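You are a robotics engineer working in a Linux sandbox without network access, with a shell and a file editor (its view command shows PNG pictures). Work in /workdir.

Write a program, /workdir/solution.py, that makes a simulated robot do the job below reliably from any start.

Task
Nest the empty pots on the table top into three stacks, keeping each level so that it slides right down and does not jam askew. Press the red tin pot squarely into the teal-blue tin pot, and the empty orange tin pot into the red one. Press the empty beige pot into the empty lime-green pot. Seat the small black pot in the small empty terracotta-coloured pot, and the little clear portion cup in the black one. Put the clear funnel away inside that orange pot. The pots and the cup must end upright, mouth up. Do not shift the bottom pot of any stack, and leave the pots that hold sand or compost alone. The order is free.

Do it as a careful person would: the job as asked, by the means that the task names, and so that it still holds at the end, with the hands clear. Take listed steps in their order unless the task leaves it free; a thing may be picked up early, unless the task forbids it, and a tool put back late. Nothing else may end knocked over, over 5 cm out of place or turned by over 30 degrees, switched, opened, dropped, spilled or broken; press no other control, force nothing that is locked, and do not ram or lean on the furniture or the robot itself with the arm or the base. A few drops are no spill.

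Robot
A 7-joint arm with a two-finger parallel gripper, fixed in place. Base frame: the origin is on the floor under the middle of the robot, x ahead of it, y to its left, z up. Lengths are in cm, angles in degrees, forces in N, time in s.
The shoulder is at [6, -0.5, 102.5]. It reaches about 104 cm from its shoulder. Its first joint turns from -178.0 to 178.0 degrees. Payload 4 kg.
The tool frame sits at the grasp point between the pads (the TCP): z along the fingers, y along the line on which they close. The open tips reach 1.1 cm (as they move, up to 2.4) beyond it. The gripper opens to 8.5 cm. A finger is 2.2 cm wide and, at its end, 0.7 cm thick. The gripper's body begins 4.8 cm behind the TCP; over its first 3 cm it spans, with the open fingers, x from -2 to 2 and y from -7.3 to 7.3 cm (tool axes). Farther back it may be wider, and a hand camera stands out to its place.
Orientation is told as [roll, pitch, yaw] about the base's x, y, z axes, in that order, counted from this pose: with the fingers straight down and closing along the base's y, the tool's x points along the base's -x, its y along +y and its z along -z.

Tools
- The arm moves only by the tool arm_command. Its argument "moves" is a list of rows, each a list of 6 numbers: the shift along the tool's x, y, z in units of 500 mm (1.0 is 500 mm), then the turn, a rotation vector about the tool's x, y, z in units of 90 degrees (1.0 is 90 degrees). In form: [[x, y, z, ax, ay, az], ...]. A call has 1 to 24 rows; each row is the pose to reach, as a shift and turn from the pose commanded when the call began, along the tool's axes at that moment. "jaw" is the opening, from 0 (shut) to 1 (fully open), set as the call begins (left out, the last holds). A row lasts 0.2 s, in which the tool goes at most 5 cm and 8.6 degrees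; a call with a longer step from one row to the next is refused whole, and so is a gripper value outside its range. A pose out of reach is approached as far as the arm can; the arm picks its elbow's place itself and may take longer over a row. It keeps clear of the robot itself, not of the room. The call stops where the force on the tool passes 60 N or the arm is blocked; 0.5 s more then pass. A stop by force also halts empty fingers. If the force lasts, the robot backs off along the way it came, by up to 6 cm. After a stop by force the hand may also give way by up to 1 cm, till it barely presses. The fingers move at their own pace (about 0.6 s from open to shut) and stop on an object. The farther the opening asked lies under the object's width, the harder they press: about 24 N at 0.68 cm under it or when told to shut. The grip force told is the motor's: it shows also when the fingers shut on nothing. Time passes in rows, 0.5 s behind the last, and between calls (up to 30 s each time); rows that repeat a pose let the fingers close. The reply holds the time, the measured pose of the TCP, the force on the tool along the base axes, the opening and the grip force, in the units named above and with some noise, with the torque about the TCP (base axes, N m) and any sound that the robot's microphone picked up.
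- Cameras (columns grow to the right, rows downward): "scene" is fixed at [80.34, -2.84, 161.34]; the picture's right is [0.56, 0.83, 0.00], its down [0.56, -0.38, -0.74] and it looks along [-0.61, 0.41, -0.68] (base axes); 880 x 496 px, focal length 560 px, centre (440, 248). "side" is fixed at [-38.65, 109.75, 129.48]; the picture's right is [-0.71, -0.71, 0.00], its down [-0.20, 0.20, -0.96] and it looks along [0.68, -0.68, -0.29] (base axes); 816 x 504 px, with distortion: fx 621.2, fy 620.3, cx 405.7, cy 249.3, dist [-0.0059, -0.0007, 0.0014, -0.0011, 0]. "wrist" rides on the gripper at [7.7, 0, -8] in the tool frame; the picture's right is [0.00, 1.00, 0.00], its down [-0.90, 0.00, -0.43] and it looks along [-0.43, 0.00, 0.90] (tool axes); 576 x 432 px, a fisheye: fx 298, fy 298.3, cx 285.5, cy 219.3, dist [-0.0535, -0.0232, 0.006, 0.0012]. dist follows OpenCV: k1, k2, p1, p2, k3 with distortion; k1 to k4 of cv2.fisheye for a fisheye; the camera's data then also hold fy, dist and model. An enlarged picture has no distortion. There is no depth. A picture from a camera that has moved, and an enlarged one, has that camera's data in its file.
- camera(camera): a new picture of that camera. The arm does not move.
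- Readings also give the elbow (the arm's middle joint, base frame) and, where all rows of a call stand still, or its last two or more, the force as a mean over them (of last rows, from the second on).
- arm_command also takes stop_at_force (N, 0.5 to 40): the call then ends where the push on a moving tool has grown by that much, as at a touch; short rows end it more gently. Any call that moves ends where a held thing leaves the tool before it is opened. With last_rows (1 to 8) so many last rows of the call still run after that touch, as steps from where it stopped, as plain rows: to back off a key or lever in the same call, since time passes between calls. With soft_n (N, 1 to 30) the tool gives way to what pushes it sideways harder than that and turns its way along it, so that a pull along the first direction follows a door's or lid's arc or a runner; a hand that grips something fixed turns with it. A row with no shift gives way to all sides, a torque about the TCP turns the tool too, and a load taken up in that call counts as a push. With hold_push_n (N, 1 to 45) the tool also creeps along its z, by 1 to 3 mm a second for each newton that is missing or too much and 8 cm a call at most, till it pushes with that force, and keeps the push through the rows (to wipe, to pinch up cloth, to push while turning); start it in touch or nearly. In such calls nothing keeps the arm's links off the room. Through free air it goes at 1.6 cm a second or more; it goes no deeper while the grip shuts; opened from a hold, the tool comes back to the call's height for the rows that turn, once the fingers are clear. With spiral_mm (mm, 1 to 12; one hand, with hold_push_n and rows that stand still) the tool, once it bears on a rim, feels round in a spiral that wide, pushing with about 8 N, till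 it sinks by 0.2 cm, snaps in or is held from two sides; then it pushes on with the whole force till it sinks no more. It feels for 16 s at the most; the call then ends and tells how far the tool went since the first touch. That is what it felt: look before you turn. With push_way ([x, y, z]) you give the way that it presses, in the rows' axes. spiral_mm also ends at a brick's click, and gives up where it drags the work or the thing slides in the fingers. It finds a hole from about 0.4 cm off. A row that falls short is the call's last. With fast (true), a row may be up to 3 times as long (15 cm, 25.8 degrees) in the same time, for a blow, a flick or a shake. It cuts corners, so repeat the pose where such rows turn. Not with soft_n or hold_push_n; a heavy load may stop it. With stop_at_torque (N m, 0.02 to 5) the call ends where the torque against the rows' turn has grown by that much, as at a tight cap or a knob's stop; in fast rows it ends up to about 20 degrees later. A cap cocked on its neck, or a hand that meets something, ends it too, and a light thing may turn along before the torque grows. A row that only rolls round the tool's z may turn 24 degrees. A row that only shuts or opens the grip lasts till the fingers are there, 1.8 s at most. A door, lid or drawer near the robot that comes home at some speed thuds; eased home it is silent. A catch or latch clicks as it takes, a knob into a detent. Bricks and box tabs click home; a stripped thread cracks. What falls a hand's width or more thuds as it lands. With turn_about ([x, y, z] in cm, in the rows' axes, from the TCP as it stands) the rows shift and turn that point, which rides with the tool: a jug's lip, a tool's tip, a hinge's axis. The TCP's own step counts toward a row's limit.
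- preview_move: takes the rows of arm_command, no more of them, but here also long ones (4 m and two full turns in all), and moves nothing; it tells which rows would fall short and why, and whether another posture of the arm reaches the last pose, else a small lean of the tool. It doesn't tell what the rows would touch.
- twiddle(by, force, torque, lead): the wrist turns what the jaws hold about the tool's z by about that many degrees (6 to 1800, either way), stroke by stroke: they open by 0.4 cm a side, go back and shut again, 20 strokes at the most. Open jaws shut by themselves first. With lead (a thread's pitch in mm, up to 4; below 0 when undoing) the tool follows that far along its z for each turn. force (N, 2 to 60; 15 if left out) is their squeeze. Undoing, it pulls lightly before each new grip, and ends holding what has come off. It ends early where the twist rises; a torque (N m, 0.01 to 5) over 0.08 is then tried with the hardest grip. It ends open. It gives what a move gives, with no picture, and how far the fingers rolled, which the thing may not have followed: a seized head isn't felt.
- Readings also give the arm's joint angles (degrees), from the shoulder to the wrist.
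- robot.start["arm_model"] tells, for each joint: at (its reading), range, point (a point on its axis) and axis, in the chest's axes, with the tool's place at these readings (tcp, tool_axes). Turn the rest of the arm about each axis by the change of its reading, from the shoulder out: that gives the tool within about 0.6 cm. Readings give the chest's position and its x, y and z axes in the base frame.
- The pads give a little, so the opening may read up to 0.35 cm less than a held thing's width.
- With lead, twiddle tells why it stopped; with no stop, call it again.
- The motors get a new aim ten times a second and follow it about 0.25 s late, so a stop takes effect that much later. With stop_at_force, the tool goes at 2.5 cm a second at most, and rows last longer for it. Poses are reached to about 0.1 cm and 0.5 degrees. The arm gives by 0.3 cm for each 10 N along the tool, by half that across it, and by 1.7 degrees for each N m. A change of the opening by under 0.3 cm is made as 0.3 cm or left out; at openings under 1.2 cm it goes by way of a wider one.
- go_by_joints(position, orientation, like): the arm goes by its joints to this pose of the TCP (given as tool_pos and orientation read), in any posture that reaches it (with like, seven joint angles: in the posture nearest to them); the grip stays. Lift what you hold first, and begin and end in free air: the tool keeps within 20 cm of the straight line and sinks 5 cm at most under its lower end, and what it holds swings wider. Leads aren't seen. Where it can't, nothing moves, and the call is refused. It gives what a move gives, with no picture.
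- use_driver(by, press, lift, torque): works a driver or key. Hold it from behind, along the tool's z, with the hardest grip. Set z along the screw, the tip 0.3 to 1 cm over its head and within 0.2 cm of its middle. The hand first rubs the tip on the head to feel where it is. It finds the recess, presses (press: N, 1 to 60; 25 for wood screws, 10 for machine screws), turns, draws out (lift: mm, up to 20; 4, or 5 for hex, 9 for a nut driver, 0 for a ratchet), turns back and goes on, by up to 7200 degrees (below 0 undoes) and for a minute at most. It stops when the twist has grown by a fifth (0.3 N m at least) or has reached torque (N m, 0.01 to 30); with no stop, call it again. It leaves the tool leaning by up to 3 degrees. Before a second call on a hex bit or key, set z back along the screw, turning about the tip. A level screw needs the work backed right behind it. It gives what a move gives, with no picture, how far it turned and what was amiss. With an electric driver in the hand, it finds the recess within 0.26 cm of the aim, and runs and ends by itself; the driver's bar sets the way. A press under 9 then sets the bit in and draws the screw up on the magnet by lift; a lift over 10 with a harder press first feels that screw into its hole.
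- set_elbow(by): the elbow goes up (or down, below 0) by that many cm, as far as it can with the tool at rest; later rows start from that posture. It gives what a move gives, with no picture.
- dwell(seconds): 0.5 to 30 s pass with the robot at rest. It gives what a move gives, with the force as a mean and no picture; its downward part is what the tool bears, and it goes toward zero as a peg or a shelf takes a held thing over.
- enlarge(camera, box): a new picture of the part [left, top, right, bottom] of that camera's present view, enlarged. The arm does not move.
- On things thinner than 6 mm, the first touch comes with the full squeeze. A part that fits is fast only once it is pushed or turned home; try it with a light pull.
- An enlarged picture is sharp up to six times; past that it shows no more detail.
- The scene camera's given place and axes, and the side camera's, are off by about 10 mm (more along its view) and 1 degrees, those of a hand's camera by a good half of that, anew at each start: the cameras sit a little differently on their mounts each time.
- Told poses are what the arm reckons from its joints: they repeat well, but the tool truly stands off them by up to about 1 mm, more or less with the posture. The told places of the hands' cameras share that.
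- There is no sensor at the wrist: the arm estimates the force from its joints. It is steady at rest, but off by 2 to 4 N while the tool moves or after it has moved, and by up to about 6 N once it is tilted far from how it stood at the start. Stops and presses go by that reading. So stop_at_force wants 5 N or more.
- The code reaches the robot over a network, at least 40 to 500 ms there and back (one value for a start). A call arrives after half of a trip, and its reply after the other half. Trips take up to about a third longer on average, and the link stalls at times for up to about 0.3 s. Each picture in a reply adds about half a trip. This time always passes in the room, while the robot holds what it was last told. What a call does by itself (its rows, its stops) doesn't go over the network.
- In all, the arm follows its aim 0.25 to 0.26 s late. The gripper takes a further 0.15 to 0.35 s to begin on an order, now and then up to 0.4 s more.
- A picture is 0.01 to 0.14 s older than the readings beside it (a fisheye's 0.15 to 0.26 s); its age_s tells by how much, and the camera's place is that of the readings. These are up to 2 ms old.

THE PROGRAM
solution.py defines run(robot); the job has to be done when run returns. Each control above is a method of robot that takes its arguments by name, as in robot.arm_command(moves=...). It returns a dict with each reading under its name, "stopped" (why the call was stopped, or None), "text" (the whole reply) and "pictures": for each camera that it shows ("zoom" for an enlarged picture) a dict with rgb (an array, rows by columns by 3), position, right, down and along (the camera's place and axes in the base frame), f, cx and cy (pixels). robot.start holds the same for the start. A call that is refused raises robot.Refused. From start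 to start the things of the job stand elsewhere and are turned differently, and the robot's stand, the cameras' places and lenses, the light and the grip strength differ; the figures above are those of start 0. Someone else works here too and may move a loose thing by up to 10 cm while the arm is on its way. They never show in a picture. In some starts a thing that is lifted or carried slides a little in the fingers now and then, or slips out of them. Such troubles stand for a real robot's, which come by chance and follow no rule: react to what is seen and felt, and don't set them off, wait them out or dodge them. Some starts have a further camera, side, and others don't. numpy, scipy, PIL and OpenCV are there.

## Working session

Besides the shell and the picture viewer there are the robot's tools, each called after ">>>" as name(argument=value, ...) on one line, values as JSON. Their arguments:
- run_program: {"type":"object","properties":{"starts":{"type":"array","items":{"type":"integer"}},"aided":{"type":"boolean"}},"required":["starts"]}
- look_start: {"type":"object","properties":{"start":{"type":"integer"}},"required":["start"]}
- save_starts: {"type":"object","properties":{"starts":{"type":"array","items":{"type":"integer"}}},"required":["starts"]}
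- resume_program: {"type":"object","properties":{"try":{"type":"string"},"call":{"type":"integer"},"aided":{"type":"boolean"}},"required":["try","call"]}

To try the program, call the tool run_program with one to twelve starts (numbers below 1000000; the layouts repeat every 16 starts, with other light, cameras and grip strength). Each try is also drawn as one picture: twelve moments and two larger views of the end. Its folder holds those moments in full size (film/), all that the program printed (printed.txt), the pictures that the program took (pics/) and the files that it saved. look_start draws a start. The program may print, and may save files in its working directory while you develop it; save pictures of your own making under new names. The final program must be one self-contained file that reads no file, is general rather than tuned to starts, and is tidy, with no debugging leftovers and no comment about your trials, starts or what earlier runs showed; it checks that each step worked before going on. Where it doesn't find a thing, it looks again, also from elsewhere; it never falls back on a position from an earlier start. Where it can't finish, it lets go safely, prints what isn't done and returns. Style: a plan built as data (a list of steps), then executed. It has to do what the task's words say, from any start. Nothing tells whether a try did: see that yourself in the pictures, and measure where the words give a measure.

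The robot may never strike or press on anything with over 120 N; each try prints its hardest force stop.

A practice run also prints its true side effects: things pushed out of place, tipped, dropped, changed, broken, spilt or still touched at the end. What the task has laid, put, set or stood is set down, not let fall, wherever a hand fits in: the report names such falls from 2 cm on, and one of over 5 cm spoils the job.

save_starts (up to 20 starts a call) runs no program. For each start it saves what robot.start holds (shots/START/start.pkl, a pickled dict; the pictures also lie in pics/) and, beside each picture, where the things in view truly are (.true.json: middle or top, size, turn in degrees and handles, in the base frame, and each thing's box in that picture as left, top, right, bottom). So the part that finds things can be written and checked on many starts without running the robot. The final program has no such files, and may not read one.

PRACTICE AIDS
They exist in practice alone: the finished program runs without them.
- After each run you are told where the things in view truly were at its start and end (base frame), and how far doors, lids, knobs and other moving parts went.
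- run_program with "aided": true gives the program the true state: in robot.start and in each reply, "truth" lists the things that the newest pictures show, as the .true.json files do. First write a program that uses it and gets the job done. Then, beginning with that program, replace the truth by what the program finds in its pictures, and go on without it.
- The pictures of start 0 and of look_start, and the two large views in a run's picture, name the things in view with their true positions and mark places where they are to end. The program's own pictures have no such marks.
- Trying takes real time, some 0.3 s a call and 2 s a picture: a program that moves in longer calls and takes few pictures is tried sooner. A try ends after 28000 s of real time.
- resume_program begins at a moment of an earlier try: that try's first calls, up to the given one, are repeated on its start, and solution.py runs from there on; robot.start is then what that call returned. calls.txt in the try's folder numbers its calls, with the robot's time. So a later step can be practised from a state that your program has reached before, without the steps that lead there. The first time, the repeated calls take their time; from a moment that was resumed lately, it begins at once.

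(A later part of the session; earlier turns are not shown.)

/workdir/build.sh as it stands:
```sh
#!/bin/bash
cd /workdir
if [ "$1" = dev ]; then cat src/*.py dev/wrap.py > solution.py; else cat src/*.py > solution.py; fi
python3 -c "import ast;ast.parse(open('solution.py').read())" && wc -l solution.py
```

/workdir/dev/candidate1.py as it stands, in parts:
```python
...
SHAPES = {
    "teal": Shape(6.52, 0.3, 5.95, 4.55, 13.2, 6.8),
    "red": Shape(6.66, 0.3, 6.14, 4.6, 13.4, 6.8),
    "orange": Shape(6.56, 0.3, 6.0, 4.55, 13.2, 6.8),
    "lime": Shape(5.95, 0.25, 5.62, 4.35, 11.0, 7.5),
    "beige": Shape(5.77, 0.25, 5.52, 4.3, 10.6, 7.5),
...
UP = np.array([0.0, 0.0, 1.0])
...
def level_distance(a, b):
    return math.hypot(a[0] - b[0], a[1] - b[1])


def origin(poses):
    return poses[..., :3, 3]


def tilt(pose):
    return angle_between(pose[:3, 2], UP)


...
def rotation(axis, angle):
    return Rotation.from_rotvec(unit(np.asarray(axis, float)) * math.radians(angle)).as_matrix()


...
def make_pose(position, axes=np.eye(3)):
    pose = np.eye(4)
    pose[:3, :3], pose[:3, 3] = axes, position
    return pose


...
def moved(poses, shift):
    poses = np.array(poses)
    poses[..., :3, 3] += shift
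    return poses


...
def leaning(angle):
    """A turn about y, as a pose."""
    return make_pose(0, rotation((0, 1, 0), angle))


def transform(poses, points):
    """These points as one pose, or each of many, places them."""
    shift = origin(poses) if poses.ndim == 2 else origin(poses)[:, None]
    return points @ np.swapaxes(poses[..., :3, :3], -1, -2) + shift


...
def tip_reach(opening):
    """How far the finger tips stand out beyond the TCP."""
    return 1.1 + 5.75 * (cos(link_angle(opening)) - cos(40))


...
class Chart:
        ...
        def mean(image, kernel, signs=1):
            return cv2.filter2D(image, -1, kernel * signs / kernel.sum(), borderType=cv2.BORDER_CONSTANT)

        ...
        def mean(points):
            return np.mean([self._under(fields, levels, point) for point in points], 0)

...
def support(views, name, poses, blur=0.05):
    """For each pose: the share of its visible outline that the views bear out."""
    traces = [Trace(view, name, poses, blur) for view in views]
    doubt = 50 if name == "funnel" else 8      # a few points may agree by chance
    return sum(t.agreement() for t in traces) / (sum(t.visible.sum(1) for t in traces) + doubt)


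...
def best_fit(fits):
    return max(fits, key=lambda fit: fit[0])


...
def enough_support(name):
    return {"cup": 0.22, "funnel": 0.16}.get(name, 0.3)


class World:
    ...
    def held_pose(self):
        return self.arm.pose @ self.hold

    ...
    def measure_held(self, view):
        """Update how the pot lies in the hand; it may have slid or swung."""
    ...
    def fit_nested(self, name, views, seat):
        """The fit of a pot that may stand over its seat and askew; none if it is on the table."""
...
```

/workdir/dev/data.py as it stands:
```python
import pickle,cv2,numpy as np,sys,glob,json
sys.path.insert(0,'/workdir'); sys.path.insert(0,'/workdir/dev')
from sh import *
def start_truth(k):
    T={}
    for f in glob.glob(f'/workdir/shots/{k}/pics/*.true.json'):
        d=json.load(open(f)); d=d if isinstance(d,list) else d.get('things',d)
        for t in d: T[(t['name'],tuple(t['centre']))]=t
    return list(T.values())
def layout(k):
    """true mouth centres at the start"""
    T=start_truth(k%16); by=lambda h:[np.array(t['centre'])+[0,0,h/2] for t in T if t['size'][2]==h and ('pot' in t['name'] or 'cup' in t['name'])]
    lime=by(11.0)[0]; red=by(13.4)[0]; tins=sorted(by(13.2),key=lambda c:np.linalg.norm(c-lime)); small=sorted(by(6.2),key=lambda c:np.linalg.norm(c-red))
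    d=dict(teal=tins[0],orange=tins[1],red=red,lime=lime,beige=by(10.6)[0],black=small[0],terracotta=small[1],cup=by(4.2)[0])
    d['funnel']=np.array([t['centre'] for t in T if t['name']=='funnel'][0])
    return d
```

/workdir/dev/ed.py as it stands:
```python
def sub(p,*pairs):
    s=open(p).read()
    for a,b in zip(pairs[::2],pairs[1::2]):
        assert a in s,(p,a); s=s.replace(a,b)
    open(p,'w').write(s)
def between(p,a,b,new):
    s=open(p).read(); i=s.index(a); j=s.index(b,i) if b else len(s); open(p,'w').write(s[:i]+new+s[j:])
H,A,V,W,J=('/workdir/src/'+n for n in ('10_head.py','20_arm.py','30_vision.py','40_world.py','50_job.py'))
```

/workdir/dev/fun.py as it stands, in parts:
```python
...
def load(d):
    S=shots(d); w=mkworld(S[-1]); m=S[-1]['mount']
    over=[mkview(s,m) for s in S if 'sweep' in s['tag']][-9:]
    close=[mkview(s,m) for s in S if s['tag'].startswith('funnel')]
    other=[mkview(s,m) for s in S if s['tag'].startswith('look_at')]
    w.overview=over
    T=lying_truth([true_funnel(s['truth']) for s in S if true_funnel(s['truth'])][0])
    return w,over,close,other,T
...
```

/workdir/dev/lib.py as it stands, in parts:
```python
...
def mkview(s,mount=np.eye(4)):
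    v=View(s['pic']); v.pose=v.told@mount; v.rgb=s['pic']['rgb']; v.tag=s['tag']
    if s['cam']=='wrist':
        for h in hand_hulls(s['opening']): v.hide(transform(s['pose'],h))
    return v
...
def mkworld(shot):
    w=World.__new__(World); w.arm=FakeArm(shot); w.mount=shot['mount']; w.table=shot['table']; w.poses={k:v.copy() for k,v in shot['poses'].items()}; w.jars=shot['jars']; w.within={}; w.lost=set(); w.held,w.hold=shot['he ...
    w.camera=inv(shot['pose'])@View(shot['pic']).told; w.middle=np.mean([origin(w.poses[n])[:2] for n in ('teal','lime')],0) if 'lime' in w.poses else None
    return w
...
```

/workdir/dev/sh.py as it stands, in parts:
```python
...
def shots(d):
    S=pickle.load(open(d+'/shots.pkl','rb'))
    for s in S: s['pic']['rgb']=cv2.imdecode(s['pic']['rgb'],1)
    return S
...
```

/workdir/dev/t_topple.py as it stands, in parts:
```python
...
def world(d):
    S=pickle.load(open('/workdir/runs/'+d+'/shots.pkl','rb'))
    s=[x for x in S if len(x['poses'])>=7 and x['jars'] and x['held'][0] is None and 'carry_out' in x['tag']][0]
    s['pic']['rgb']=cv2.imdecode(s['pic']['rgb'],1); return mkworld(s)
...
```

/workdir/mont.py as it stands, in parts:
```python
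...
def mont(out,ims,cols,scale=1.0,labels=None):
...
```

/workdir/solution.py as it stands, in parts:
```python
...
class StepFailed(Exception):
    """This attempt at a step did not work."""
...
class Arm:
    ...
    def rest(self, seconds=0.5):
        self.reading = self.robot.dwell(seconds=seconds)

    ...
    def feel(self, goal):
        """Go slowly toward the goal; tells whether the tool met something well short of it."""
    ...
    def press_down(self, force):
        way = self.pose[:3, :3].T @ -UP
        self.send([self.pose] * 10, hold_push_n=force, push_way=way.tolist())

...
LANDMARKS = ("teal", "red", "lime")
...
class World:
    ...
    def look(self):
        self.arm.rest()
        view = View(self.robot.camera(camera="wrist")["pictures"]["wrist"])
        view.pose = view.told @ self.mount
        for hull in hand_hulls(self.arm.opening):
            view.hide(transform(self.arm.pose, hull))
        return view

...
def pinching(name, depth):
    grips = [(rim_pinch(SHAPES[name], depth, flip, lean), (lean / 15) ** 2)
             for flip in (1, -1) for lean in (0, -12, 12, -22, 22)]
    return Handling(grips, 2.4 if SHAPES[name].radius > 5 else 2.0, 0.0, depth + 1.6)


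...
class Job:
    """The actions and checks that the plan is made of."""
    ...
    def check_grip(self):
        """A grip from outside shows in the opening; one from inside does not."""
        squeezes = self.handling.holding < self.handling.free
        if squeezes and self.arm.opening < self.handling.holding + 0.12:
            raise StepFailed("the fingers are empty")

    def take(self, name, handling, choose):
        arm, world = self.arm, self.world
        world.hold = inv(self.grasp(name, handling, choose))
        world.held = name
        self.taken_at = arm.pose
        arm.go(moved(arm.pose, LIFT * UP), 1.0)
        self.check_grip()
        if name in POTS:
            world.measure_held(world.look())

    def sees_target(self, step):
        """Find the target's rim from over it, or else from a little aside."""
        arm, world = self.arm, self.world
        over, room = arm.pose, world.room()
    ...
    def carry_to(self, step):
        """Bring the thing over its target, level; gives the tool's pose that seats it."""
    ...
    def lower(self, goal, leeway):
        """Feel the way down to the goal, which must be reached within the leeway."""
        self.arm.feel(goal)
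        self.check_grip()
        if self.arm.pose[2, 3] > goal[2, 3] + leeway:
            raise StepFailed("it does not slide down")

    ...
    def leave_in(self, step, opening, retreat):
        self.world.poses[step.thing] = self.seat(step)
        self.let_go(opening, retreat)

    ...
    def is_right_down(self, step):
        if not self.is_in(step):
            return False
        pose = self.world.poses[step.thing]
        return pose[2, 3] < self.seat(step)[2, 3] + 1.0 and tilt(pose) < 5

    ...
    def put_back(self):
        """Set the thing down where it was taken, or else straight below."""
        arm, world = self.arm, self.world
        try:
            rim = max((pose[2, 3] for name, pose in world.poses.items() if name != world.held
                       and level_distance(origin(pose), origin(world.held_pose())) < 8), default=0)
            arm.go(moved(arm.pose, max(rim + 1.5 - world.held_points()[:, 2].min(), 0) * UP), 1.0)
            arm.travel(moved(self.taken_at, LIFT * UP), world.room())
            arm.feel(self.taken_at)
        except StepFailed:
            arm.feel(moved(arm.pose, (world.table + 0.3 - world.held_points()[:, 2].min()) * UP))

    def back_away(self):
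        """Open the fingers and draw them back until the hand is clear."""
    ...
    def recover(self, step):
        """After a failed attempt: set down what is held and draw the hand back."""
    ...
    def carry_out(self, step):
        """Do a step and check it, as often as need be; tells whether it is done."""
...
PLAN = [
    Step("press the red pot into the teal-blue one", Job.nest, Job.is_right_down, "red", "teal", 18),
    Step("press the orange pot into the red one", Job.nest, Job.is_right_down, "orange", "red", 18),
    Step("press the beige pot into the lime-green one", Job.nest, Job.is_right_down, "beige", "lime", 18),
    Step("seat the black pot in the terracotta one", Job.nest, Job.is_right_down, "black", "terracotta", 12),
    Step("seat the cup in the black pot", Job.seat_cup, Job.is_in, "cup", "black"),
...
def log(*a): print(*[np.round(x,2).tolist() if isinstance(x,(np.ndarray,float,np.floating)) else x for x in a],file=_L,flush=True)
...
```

```bash
cd /workdir && for d in runs/058*; do grep "^SH\|track teal\|track red 1 True.*10[0-9]\.\|held" $d/log.txt | sed "s/  */ /g; s/^SH //; s/'//g; s/, /,/g" | cut -c1-175; done
```

```text
red set_jaw: [jaw] base [0.0,0.0] z 112.18 miss [-0.01,0.0,0.0] F [0.1,1.4,-0.9] pinch [-0.86,0.5] 
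red hover_ov [] base [0.0,0.0] z 109.8 miss [0.01,0.02,0.03] F [1.0,1.1,-1.0] pinch [0.33,0.94] 
 156.7 #19 held 0.6 [-0.3,0.0,0.4] 0.0 err [-0.0,0.11,-0.22] tilt 0.2/1
red carry_to [] base [0.0,0.0] z 117.75 miss [0.02,0.01,-0.01] F [0.7,1.0,-3.4] pinch [1.0,-0.07] err [-0.18,0.07,-0.2] tilt 0.3/1
red carry_to [] base [0.0,0.0] z 117.33 miss [-0.04,0.03,-0.05] F [0.1,2.2,-2.3] pinch [0.13,0.99] err [0.05,-0.14,-0.23] tilt 0.3/1
red carry_to [] base [0.0,0.0] z 113.11 miss [-0.03,-0.05,0.07] F [0.0,1.3,-2.2] pinch [-0.56,0.83] err [0.12,0.05,-0.14] tilt 0.1/1
 176.8 #20 held 0.53 [0.1,0.0,0.0] 0.0 err [0.04,-0.0,-0.15] tilt 0.1/1
 176.8 #20 track teal 1 True [0.51] [33.01,33.3,98.31] err [-0.19,0.1,0.11] tilt 0.0/0
red carry_to [] base [0.0,0.0] z 113.04 miss [-0.02,-0.0,-0.0] F [-0.3,1.7,-2.1] pinch [-0.54,0.84] err [0.03,-0.02,-0.17] tilt 0.3/0
red lower: [stop_at_force] base [0.0,0.0] z 105.93 miss [0.02,0.04,0.02] F [0.1,0.4,-2.8] pinch [-0.54,0.84] err [0.04,0.03,-0.19] tilt 0.2/0
red lower: [stop_at_force] base [-0.3,0.1] z 101.95 miss [0.02,-0.05,-0.09] F [0.5,0.7,-1.9] pinch [-0.52,0.86] err [-0.02,-0.04,-0.22] tilt 0.3/1
red press_do [hold_push_n] base [-0.3,0.2] z 101.62 miss [-0.17,0.27,-0.33] F [-0.1,1.1,17.6] pinch [-0.52,0.85] err [-0.04,0.11,-0.32] tilt 0.2/1
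red set_jaw: [jaw] base [-0.3,0.2] z 101.63 miss [0.0,-0.01,0.01] F [1.8,0.4,-1.7] pinch [-0.52,0.85] err [-0.03,0.08,-0.29] tilt 0.3/0
red let_go: [] base [-0.3,0.2] z 106.63 miss [0.17,-0.26,-1.05] F [-0.8,0.5,-1.3] pinch [-0.52,0.85] 
red let_go: [] base [-0.3,0.2] z 107.63 miss [-0.0,-0.05,-0.05] F [0.0,0.5,-3.0] pinch [-0.53,0.85] 
orange set_jaw: [jaw] base [-0.3,0.2] z 115.95 miss [0.01,0.0,0.0] F [-1.2,1.0,-2.1] pinch [0.87,-0.5] 
 238.5 #25 held 0.62 [-0.28,0.0,0.1] 1.0 err [-0.05,0.05,0.06] tilt 0.8/1
orange carry_to [] base [-0.3,0.2] z 117.49 miss [-0.1,-0.07,-0.13] F [0.4,-0.1,-2.6] pinch [-0.49,0.87] err [-0.13,0.01,0.08] tilt 0.2/1
orange carry_to [] base [-0.3,0.2] z 117.61 miss [0.05,0.01,-0.01] F [0.0,0.2,-2.2] pinch [-0.47,0.88] err [-0.08,-0.01,0.1] tilt 0.2/1
 246.5 #26 held 0.58 [0.0,0.0,0.0] 0.0 err [-0.09,-0.01,0.12] tilt 0.2/1
 246.5 #26 track red 1 True [0.61] [32.72,33.54,102.19] err [-0.13,0.14,0.09] tilt 0.4/0
orange carry_to [] base [-0.3,0.2] z 117.66 miss [0.01,0.05,0.04] F [0.4,1.0,-0.8] pinch [-0.47,0.89] err [-0.09,-0.02,0.13] tilt 0.1/1
orange lower: [stop_at_force] base [-0.3,0.2] z 110.43 miss [-0.04,-0.06,-0.06] F [0.2,0.8,-0.5] pinch [-0.48,0.88] err [-0.12,-0.03,0.15] tilt 0.5/2
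orange lower: [stop_at_force] base [-0.3,0.2] z 105.33 miss [-0.03,0.04,0.21] F [-1.8,0.9,2.1] pinch [-0.47,0.88] err [-0.19,0.16,-0.07] tilt 0.2/0
orange press_do [hold_push_n] base [-0.3,0.2] z 105.16 miss [-0.01,0.08,-0.17] F [-0.1,2.2,16.0] pinch [-0.47,0.88] err [-0.18,0.15,-0.15] tilt 0.4/1
orange set_jaw: [jaw] base [-0.3,0.2] z 105.21 miss [0.0,-0.04,0.05] F [0.7,3.0,-0.8] pinch [-0.47,0.88] err [-0.17,0.19,-0.07] tilt 0.5/1
orange let_go: [] base [-0.3,0.2] z 109.03 miss [-0.02,-0.04,-1.04] F [0.1,0.8,-2.0] pinch [-0.47,0.88] 
orange let_go: [] base [-0.3,0.2] z 110.12 miss [0.03,-0.07,0.05] F [0.9,2.4,-1.2] pinch [-0.47,0.89] 
red set_jaw: [jaw] base [0.0,0.0] z 112.32 miss [-0.01,0.0,0.0] F [0.8,-0.2,1.6] pinch [-0.88,0.48] 
red hover_ov [] base [0.0,0.0] z 109.7 miss [-0.05,0.02,-0.07] F [0.9,-1.3,0.3] pinch [0.51,0.86] 
 141.1 #19 held 0.59 [-0.3,0.0,0.3] 0.0 err [0.02,0.14,0.03] tilt 0.1/1
red carry_to [] base [0.0,0.0] z 119.35 miss [-0.01,-0.01,0.07] F [0.1,-0.3,-1.2] pinch [0.18,0.98] err [0.11,-0.25,0.01] tilt 0.0/1
red carry_to [] base [0.0,0.0] z 113.03 miss [0.03,-0.03,-0.0] F [0.6,-0.9,-1.2] pinch [-0.54,0.84] err [0.14,0.11,-0.02] tilt 0.1/1
 160.1 #20 held 0.55 [0.1,0.0,0.0] 0.0 err [0.04,-0.02,-0.03] tilt 0.1/1
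 160.1 #20 track teal 1 True [0.53] [29.62,29.82,98.4] err [-0.08,0.12,0.2] tilt 0.0/0
red carry_to [] base [0.0,0.0] z 112.98 miss [-0.0,-0.02,-0.05] F [-0.4,-1.4,0.1] pinch [-0.53,0.85] err [0.12,0.02,0.03] tilt 0.1/1
red lower: [stop_at_force] base [0.0,0.0] z 105.9 miss [-0.09,-0.04,0.02] F [0.5,-1.2,0.5] pinch [-0.54,0.84] err [0.13,-0.01,0.05] tilt 0.1/1
red lower: [stop_at_force] base [-0.2,0.1] z 102.05 miss [0.1,-0.02,0.02] F [-1.0,-1.5,1.2] pinch [-0.5,0.87] err [0.09,-0.03,0.02] tilt 0.3/1
red press_do [hold_push_n] base [-0.2,0.1] z 101.73 miss [-0.11,0.17,-0.32] F [-1.8,-0.6,15.2] pinch [-0.5,0.86] err [0.13,0.12,-0.05] tilt 0.5/1
red set_jaw: [jaw] base [-0.2,0.1] z 101.76 miss [-0.01,-0.02,0.03] F [0.8,-0.1,1.4] pinch [-0.51,0.86] err [0.13,0.08,-0.0] tilt 0.7/0
red let_go: [] base [-0.2,0.1] z 106.94 miss [0.07,-0.18,-0.87] F [-0.1,-1.2,-0.2] pinch [-0.51,0.86] 
red let_go: [] base [-0.2,0.1] z 107.83 miss [0.04,0.01,0.02] F [0.1,-1.4,-0.3] pinch [-0.5,0.87] 
 229.5 #25 held 0.03 [0.0,0.0,0.0] 0.0 err [0.05,-0.9,2.36] tilt 0.0/10
orange carry_to [] base [-0.2,0.1] z 117.61 miss [-0.07,0.05,0.01] F [0.2,-1.9,2.6] pinch [-0.0,1.0] err [0.08,-0.85,2.38] tilt 0.2/9
 236.3 #26 held 0.01 [0.0,0.0,0.0] 0.0 err [0.09,-0.85,2.38] tilt 0.2/9
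 236.3 #26 track red 1 True [0.35] [29.48,30.1,102.27] err [0.04,0.3,0.17] tilt 0.5/1
orange carry_to [] base [-0.2,0.1] z 117.6 miss [0.05,-0.04,0.0] F [-0.5,-1.7,0.7] pinch [0.0,1.0] err [0.05,-0.78,2.3] tilt 0.3/9
orange lower: [stop_at_force] base [-0.2,0.1] z 117.6 miss [-0.01,-0.01,7.14] F [0.3,-0.4,0.6] pinch [-0.0,1.0] err [0.13,-0.76,2.29] tilt 0.3/9
orange lower: [stop_at_force] base [-0.2,0.1] z 117.61 miss [0.02,0.01,7.15] F [0.3,-2.2,0.3] pinch [0.0,1.0] err [0.15,-0.74,2.31] tilt 0.4/8
orange put_back [] base [-0.2,0.1] z 117.62 miss [-0.01,0.0,0.0] F [-0.2,-2.9,-0.5] pinch [0.0,1.0] err [0.15,-0.73,2.31] tilt 0.3/8
orange put_back [stop_at_force] base [-0.2,0.1] z 113.27 miss [-0.02,-0.03,-0.0] F [1.0,-0.4,0.9] pinch [0.76,-0.65] err [4.08,-9.57,14.46] tilt 0.2/0
orange put_back [stop_at_force] base [-0.2,0.1] z 106.13 miss [0.02,0.04,-0.02] F [0.4,-0.8,0.7] pinch [0.77,-0.64] err [4.12,-9.51,7.33] tilt 0.3/0
orange put_back [stop_at_force] base [-0.2,0.1] z 104.59 miss [-0.02,-0.02,5.57] F [0.7,-1.0,1.3] pinch [0.76,-0.65] err [4.09,-9.56,5.78] tilt 0.2/0
orange put_back [stop_at_force] base [-0.2,0.1] z 104.56 miss [0.06,-0.01,5.54] F [0.5,-0.9,1.5] pinch [0.77,-0.64] err [4.17,-9.55,5.75] tilt 0.2/0
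orange set_jaw: [jaw] base [-0.2,0.2] z 104.56 miss [0.0,0.0,0.0] F [1.0,-0.5,1.0] pinch [0.76,-0.65] 
orange recover: [] base [-0.2,0.2] z 108.53 miss [-0.07,-0.05,-0.0] F [-0.1,-0.6,-0.1] pinch [0.79,-0.61] 
```

```bash
cd /workdir && grep -v "^SH" runs/058_start1005/log.txt | sed -n '/STEP press the orange/,$p' | sed "s/  */ /g; s/, /,/g" | cut -c1-135 | head -34; python3 - <<'EOF'
import sys; sys.path.insert(0,'/workdir/dev')
from lib import *
S=shots('/workdir/runs/058_start1005')
for k in range(23,36): print(k,S[k]['tag'][-30:],origin(S[k]['pose']),[(t['centre'],t['tilt']) for t in S[k]['truth'] if t['name'].startswith('tin') and level_distance(t['centre'],(29.6,29.8))>.5 or t['centre'][2]>100])
mont('/workdir/v/a.png',[S[k]['pic']['rgb'][...,::-1].copy() for k in (24,25,26)],3)
EOF
```

```text
 199.9 #22 == STEP press the orange pot into the red one
 202.3 #22 pose to take it score 12.14 of 236 at [44.32,19.87,99.03] tilt 6.8
 218.7 #23 track orange 1 True [0.62] [44.34,13.97,98.4] err [0.04,0.17,0.2] tilt 0.0/0
 223.8 #24 track orange 1 True [0.6] [44.31,14.0,98.4] err [0.01,0.2,0.2] tilt 0.0/0
 226.1 #24 grasp z 99.02 F [0.4,-1.5,2.1] w 0.51 39.5 
 229.5 #25 held 0.03 [0.0,0.0,0.0] 0.0 err [0.05,-0.9,2.36] tilt 0.0/10
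 229.5 #25 take z 105.99 F [1.1,-1.9,-0.9] w 0.55 40.3 err [0.05,-0.9,2.36] tilt 0.0/10
 229.5 #25 pose to put it in score 5.73 of 20 at [29.56,35.98,105.1] tilt 6.8
 236.3 #26 held 0.01 [0.0,0.0,0.0] 0.0 err [0.09,-0.85,2.38] tilt 0.2/9
 236.3 #26 track red 1 True [0.35] [29.48,30.1,102.27] err [0.04,0.3,0.17] tilt 0.5/1
 237.9 #26 carry_to z 117.6 F [-0.5,-1.7,0.7] w 0.55 40.6 err [0.05,-0.78,2.3] tilt 0.3/9
 239.1 #26 !! arm_command [0.3,-0.4,0.6]
 240.3 #26 !! arm_command [0.3,-2.2,0.3]
 240.3 #26 RECOVER <run_path>.StepFailed: it does not slide down
 245.7 #26 !! arm_command ['thud'] [0.5,-1.0,1.1]
 245.7 #26 SHORT [19.0,0.1] goal [44.31,20.1,106.02] x [-1.0,-0.0,-0.0] z [0.0,-0.12,-0.99] room [4.41] j [32.1,15.8,-23.4,60.6,11.0,11
 251.1 #26 !! arm_command ['thud,thud'] [1.0,-0.4,0.9]
 258.7 #26 !! arm_command [0.7,-1.0,1.3]
 259.9 #26 !! arm_command [0.5,-0.9,1.5]
 274.2 #28 nested orange 2 0.16 shift [-0.13,-0.1,-1.58] err [-0.18,0.17,4.69] tilt 0.7/0
 274.2 #28 within orange False [0.05,0.09] rise -3.87 off 10.68 err [4.16,-9.63,0.2] tilt 0.0/0
 274.2 #28 locate orange
 278.9 #29 track orange 1 False [0.01] [33.66,20.27,98.4] err [4.16,-9.63,0.2] tilt 0.0/0
 282.2 #30 track orange 2 False [0.02] [33.66,20.27,98.4] err [4.16,-9.63,0.2] tilt 0.0/0
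 286.5 #31 track orange 3 False [0.01,-0.06] [33.66,20.27,98.4] err [4.16,-9.63,0.2] tilt 0.0/0
 286.5 #31 sweep
 351.9 #41 track orange 1 False [0.02] [52.33,-6.18,95.07] err [19.86,-30.94,0.58] tilt 64.0/0
 356.6 #42 track orange 2 False [0.01,0.01,-0.02,-0.09] [52.33,-6.18,95.07] err [19.86,-30.94,0.58] tilt 64.0/0
 367.1 #43 track orange 3 False [-0.06,-0.01,-0.04,-0.05] [52.33,-6.18,95.07] err [19.86,-30.94,0.58] tilt 64.0/0
 380.9 #44 track orange 1 False [-0.01] [33.73,-3.5,95.07] err [6.06,-39.04,0.58] tilt 64.0/0
 385.6 #45 track orange 2 False [-0.06,-0.01,-0.01,-0.03] [33.73,-3.5,95.07] err [6.06,-39.04,0.58] tilt 64.0/0
 405.5 #46 track orange 3 False [-0.08,-0.02,-0.04,-0.08] [33.73,-3.5,95.07] err [6.06,-39.04,0.58] tilt 64.0/0
 419.5 #47 track orange 1 False [0.02] [45.05,-5.3,91.54] err [10.26,-39.04,-0.98] tilt 82.0/0
 422.9 #48 track orange 2 False [-0.06,0.01,0.0,-0.05] [45.05,-5.3,91.54] err [10.26,-39.04,-0.98] tilt 82.0/0
23 grasp:orange/hover_over:orange [ 44.29  20.28 102.43] [([44.3, 13.8, 91.6], 0)]
24 range/take:orange/grasp:orange [44.31 20.11 99.01] [([44.3, 13.8, 91.6], 0)]
25 carry_out:orange/take:orange [ 44.33  20.08 105.99] [([44.3, 14.9, 96.4], 10)]
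26 y_to:orange/sees_target:orange [ 29.5   36.03 117.61] [([29.4, 30.8, 108.0], 9)]
27 ind_within:orange,red/look_at: [ 37.7   21.57 113.46] [([49.7, -67.4, 5.5], 82)]
28 ind_within:orange,red/look_at: [ 25.75  32.21 118.66] [([49.7, -67.4, 5.5], 82)]
29 orange/inspect:orange/look_at: [ 37.84  17.69 112.5 ] [([49.7, -67.4, 5.5], 82)]
30 orange/inspect:orange/look_at: [ 39.98  14.22 110.44] [([49.7, -67.4, 5.5], 82)]
31 orange/inspect:orange/look_at: [ 35.62  21.87 113.05] [([49.7, -67.4, 5.5], 82)]
32 ut:orange/locate:orange/sweep: [ 44.12  23.1  120.61] [([49.7, -67.4, 5.5], 82)]
33 ut:orange/locate:orange/sweep: [ 57.19  25.34 120.76] [([49.7, -67.4, 5.5], 82)]
34 ut:orange/locate:orange/sweep: [ 37.65  39.58 120.5 ] [([49.7, -67.4, 5.5], 82)]
35 ut:orange/locate:orange/sweep: [ 46.87  45.47 120.18] [([49.7, -67.4, 5.5], 82)]
```

View /workdir/v/a.png

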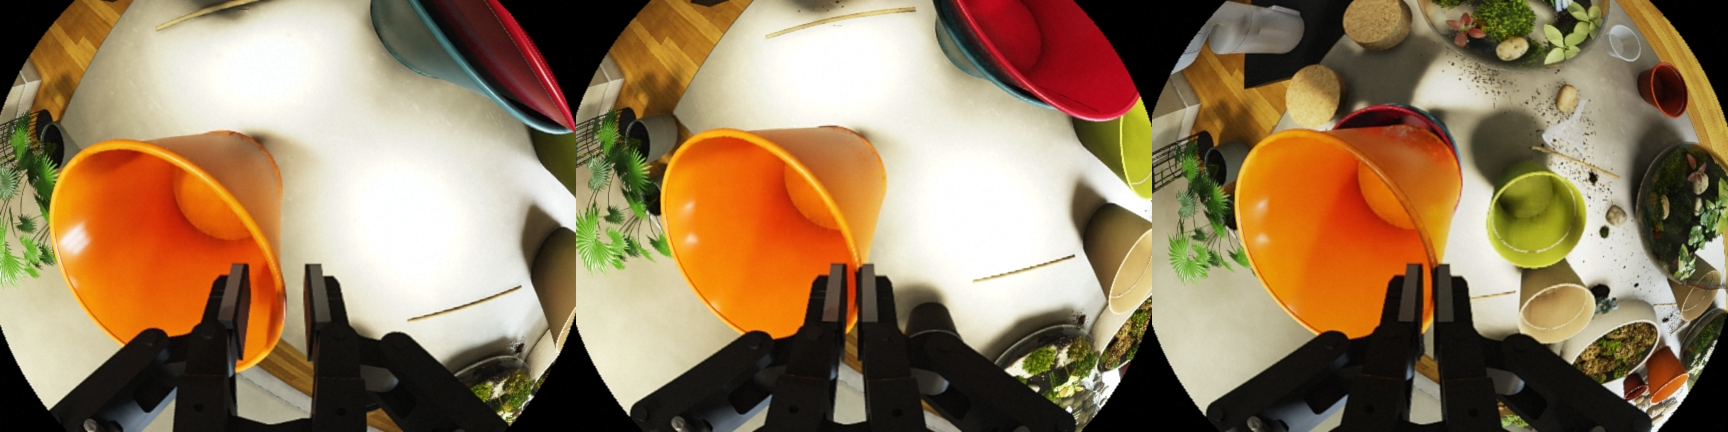

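```bash
cd /workdir && cat runs/0[2-5]*/log.txt | grep " held " | awk '{for(i=1;i<=NF;i++) if($i=="held") print $(i+1)}' | sort -n | awk '{a[NR]=$1} END{printf "n=%d lowest:",NR; for(i=1;i<=22;i++) printf " %s",a[i]; print " median",a[int(NR/2)]}'; grep -H " held 0\.[0-2]\| held -" runs/0[2-5]*/log.txt | sed 's/  */ /g; s/runs\///; s/\/log.txt//' | cut -c1-125 | head -14
python3 - <<'EOF'
import sys; sys.path.insert(0,'dev')
from ed import *
between(W,'''    def measure_held(self, view):''','''    def fit_nested(''','''    def measure_held(self, view):
        """Update how the pot lies in the hand, where it may slide, swing or sag; tells if it is seen."""
        changes = np.array(list(itertools.product(np.arange(-0.3, 2.1, 0.1), np.arange(-8, 8.1),
                                                  np.arange(-0.3, 0.31, 0.1))))
        slid = np.array([moved(leaning(swing), (side, 0, slide)) @ self.hold for slide, swing, side in changes])
        tips = make_pose(tip_reach(0.5) * UP)
        fits = []
        for sag in sorted(range(-21, 22, 3), key=abs):
            holds = tips @ make_pose(0, rotation((1, 0, 0), sag)) @ inv(tips) @ slid
            scores = support([view], self.held, self.arm.pose @ holds) - np.abs(changes) @ (0.02, 0.008, 0.1)
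            fits.append((scores.max() - 0.04 * bool(sag), holds[scores.argmax()]))
        score, hold = best_fit(fits)
        seen = score >= enough_support(self.held)
        if seen:
            self.hold = hold
        return seen

    def pinch_depth(self):
        """How far the finger tips reach under the rim of the pot in the hand."""
        return -transform(inv(self.hold), tip_reach(0.5) * UP)[2]

''')
EOF
cat > dev/t_held.py <<'EOF'
import sys; sys.path.insert(0,'/workdir/dev')
from lib import *
import pickle
KIND={'red':('tin',13.4),'orange':('tin',13.2),'beige':('fibre',10.6),'black':('spare',6.2)}
R=[]
for d in sum((sorted(glob.glob(f'/workdir/runs/{p}*')) for p in sys.argv[1:]),[]):
    S=shots(d)
    for k,s in enumerate(S):
        n=s['held'][0]
        if n not in KIND or not s['truth']: continue
        w=mkworld(s); v=mkview(s,s['mount']); h0=w.hold; t=time.time(); seen=w.measure_held(v); t=time.time()-t
        P=w.held_pose(); c=transform(P,-UP*SHAPES[n].height/2)
        T=min([x for x in s['truth'] if x['name'].startswith(KIND[n][0]) and x['size'][2]==KIND[n][1]],key=lambda x:norm(x['centre']-c))
        sag=Rotation.from_matrix(w.hold[:3,:3]@h0[:3,:3].T).as_rotvec(degrees=True)[0]
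        e=c-T['centre']; R.append([*e,tilt(P)-T['tilt']])
        if not seen or abs(sag)>1 or norm(e)>.45 or w.pinch_depth()<1: print(d[-13:],k,n,seen,f"sup {support([v],n,P)[0]:.2f} sag {sag:.0f} depth {w.pinch_depth():.2f} err {e} tilt {tilt(P):.1f}/{T['tilt']} {t:.1f}s")
print(len(R),np.mean(R,0),np.std(R,0))
EOF
python3 dev/t_held.py 058 056 047 037 | head -30
```

```text
n=383 lowest: thing thing thing thing thing 0.01 0.03 0.16 0.17 0.19 0.26 0.32 0.33 0.33 0.34 0.34 0.35 0.35 0.36 0.36 0.36 0.37 median 0.51
024_start34: 312.5 #36 held 0.16 [0.0, 0.0, 0.0] 0.0 err [0.08, 0.1, 0.29] tilt 0.2/1
024_start37: 242.9 #33 held 0.19 [0.0, 0.0, 0.0] 0.0 err [0.01, 0.05, -0.03] tilt 0.1/1
024_start39: 246.2 #32 held 0.17 [0.0, 0.0, 0.0] 0.0 err [0.09, 0.03, 0.05] tilt 0.1/2
024_start39: 790.3 #116 held 0.26 [0.0, 0.0, 0.0] 0.0 err [-0.09, -0.45, -0.19] tilt 1.0/2
058_start1005: 229.5 #25 held 0.03 [0.0, 0.0, 0.0] 0.0 err [0.05, -0.9, 2.36] tilt 0.0/10
058_start1005: 236.3 #26 held 0.01 [0.0, 0.0, 0.0] 0.0 err [0.09, -0.85, 2.38] tilt 0.2/9
058_start1005 25 orange True sup 0.64 sag -9 depth 0.20 err [ 0.19 -0.01 -0.09] tilt 9.1/10 0.6s
058_start1005 26 orange True sup 0.58 sag -9 depth 0.30 err [0.08 0.04 0.03] tilt 9.0/9 0.6s
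s/056_start88 38 black True sup 0.50 sag -0 depth 1.48 err [ 0.13 -0.38 -0.25] tilt 3.1/2 0.6s
s/056_start88 39 black True sup 0.47 sag 0 depth 1.48 err [ 0.37  0.02 -0.34] tilt 0.3/3 0.6s
s/056_start90 39 black True sup 0.39 sag 3 depth 1.78 err [-0.01  0.02 -0.04] tilt 2.9/2 0.6s
s/056_start93 31 beige True sup 0.47 sag -0 depth 0.99 err [-0.1   0.07 -0.1 ] tilt 1.2/1 0.6s
s/056_start93 32 beige True sup 0.57 sag 0 depth 0.99 err [ 0.    0.22 -0.09] tilt 1.2/1 0.6s
s/047_start83 38 black True sup 0.54 sag 3 depth 1.09 err [ 0.04 -0.1  -0.36] tilt 3.0/1 0.5s
s/047_start84 37 black True sup 0.49 sag 0 depth 1.19 err [ 0.1  -0.01 -0.57] tilt 0.2/2 0.6s
s/047_start85 38 black True sup 0.51 sag 3 depth 1.88 err [-0.05 -0.04  0.07] tilt 3.1/2 0.7s
s/037_start75 38 black True sup 0.54 sag 3 depth 1.09 err [ 0.25 -0.04 -0.4 ] tilt 3.0/2 0.6s
s/037_start81 39 black True sup 0.56 sag 3 depth 1.09 err [ 0.19  0.03 -0.44] tilt 2.9/2 0.6s
146 [ 0.03  0.03 -0.05 -0.66] [0.1  0.09 0.13 0.68]
```

```bash
cd /workdir && python3 - <<'EOF'
import sys; sys.path.insert(0,'dev')
from ed import *
between(W,'''    def measure_held(self, view):''','''    def pinch_depth(''','''    def measure_held(self, view):
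        """Update how the pot lies in the hand; it may have slid, swung or sagged about the tips."""
        changes = np.array(list(itertools.product(np.arange(-0.3, 2.1, 0.1), np.arange(-8, 8.1),
                                                  np.arange(-0.3, 0.31, 0.1))))
        slid = np.array([moved(leaning(swing), (side, 0, slide)) for slide, swing, side in changes])
        tips = make_pose(tip_reach(0.5) * UP)
        fits = []
        for sag in range(-20, 21, 5):
            holds = tips @ make_pose(0, rotation((1, 0, 0), sag)) @ inv(tips) @ slid @ self.hold
            scores = support([view], self.held, self.arm.pose @ holds) - np.abs(changes) @ (0.02, 0.008, 0.1)
            fits.append((scores.max() - 0.05 * (sag != 0), holds[scores.argmax()]))
        score, hold = best_fit(fits)
        if score >= enough_support(self.held):
            self.hold = hold

''')
sub(J,'''            world.measure_held(world.look())

''','''            world.measure_held(world.look())
            if world.pinch_depth() < 0.6:
                raise StepFailed("it has slid to the finger tips")

''')
sub(J,'''        except StepFailed:
            arm.feel(moved(arm.pose, (world.table''','''        except StepFailed:
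            arm.rest()
            self.check_grip()
            arm.feel(moved(arm.pose, (world.table''')
EOF
sed -i 's/seen=w.measure_held(v)/w.measure_held(v); seen=w.hold is not h0/' dev/t_held.py; python3 dev/t_held.py 058 056 047 037 | cut -c1-120 | head -12
cat > dev/x_slid.py <<'EOF'

def _run(robot):
    robot.start={**robot.start,'pictures':robot.r.camera(camera='wrist')['pictures']}
    job=Job(robot); w,arm=job.world,job.arm
    S=pickle.load(open(f'/workdir/runs/{DEV_RUN}/shots.pkl','rb')); s=S[DEV_SHOT]
    w.mount,w.table,w.poses,w.jars=s['mount'],s['table'],dict(s['poses']),s['jars']; w.held,w.hold=s['held']
    w.first_places={n:origin(p).copy() for n,p in S[16]['poses'].items()}; w.middle=np.mean([origin(S[16]['poses'][n])[:2] for n in LANDMARKS],0)
    step=[t for t in PLAN if t.thing==w.held][0]; job.handling=pinching(w.held,1.8); job.taken_at=S[DEV_TAKEN]['pose']
    w.measure_held(w.look()); log('depth',w.pinch_depth())
    try:
        if DEV_SHOT==DEV_TAKEN+1: raise StepFailed('slid')
        job.lower(job.carry_to(step),1.5); arm.press_down(step.force); job.leave_in(step,1.8,4.9)
        if job.is_right_down(step): return
    except StepFailed: job.recover(step)
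    print(job.carry_out(step))
EOF
./build.sh dev; cat dev/x_slid.py >> solution.py; echo "DEV_RUN,DEV_SHOT,DEV_TAKEN='058_start1005',25,24" >> solution.py; awk '$2>225 && $2<238' runs/058_start1005/calls.txt | tr '\n' ';'
```

```text
058_start1005 25 orange True sup 0.64 sag -10 depth 0.30 err [ 0.05  0.11 -0.07] tilt 10.0/10 0.4s
058_start1005 26 orange True sup 0.58 sag -10 depth 0.60 err [0.11 0.15 0.25] tilt 10.0/9 0.4s
s/056_start88 38 black True sup 0.50 sag -0 depth 1.48 err [ 0.13 -0.38 -0.25] tilt 3.1/2 0.4s
s/056_start88 39 black True sup 0.47 sag 0 depth 1.48 err [ 0.37  0.02 -0.34] tilt 0.3/3 0.4s
s/056_start93 31 beige True sup 0.47 sag -0 depth 0.99 err [-0.1   0.07 -0.1 ] tilt 1.2/1 0.5s
s/056_start93 32 beige True sup 0.57 sag 0 depth 0.99 err [ 0.    0.22 -0.09] tilt 1.2/1 0.5s
s/047_start84 37 black True sup 0.49 sag 0 depth 1.19 err [ 0.1  -0.01 -0.57] tilt 0.2/2 0.4s
s/047_start85 38 black True sup 0.51 sag 5 depth 1.98 err [ 0.02 -0.1   0.06] tilt 5.0/2 0.5s
146 [ 0.03  0.04 -0.04 -0.71] [0.09 0.09 0.12 0.68]
1848 solution.py
100 226.1 s arm_command;101 228.4 s arm_command;102 229.5 s dwell;103 229.6 s camera;104 235.2 s arm_command;105 236.3 s dwell;106 236.5 s camera;107 237.9 s arm_command;
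```

```bash
cd /workdir && ls && cat build.sh && cat dev/x_slid.py && wc -l src/*.py && awk 'length>110' src/*.py
```

```text
build.sh
dev
mont.py
pics
runs
shots
solution.py
src
start0
tab.py
v
#!/bin/bash
cd /workdir
if [ "$1" = dev ]; then cat src/*.py dev/wrap.py > solution.py; else cat src/*.py > solution.py; fi
python3 -c "import ast;ast.parse(open('solution.py').read())" && wc -l solution.py

def _run(robot):
    robot.start={**robot.start,'pictures':robot.r.camera(camera='wrist')['pictures']}
    job=Job(robot); w,arm=job.world,job.arm
    S=pickle.load(open(f'/workdir/runs/{DEV_RUN}/shots.pkl','rb')); s=S[DEV_SHOT]
    w.mount,w.table,w.poses,w.jars=s['mount'],s['table'],dict(s['poses']),s['jars']; w.held,w.hold=s['held']
    w.first_places={n:origin(p).copy() for n,p in S[16]['poses'].items()}; w.middle=np.mean([origin(S[16]['poses'][n])[:2] for n in LANDMARKS],0)
    step=[t for t in PLAN if t.thing==w.held][0]; job.handling=pinching(w.held,1.8); job.taken_at=S[DEV_TAKEN]['pose']
    w.measure_held(w.look()); log('depth',w.pinch_depth())
    try:
        if DEV_SHOT==DEV_TAKEN+1: raise StepFailed('slid')
        job.lower(job.carry_to(step),1.5); arm.press_down(step.force); job.leave_in(step,1.8,4.9)
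        if job.is_right_down(step): return
    except StepFailed: job.recover(step)
    print(job.carry_out(step))
  212 src/10_head.py
  272 src/20_arm.py
  409 src/30_vision.py
  420 src/40_world.py
  452 src/50_job.py
 1765 total
```

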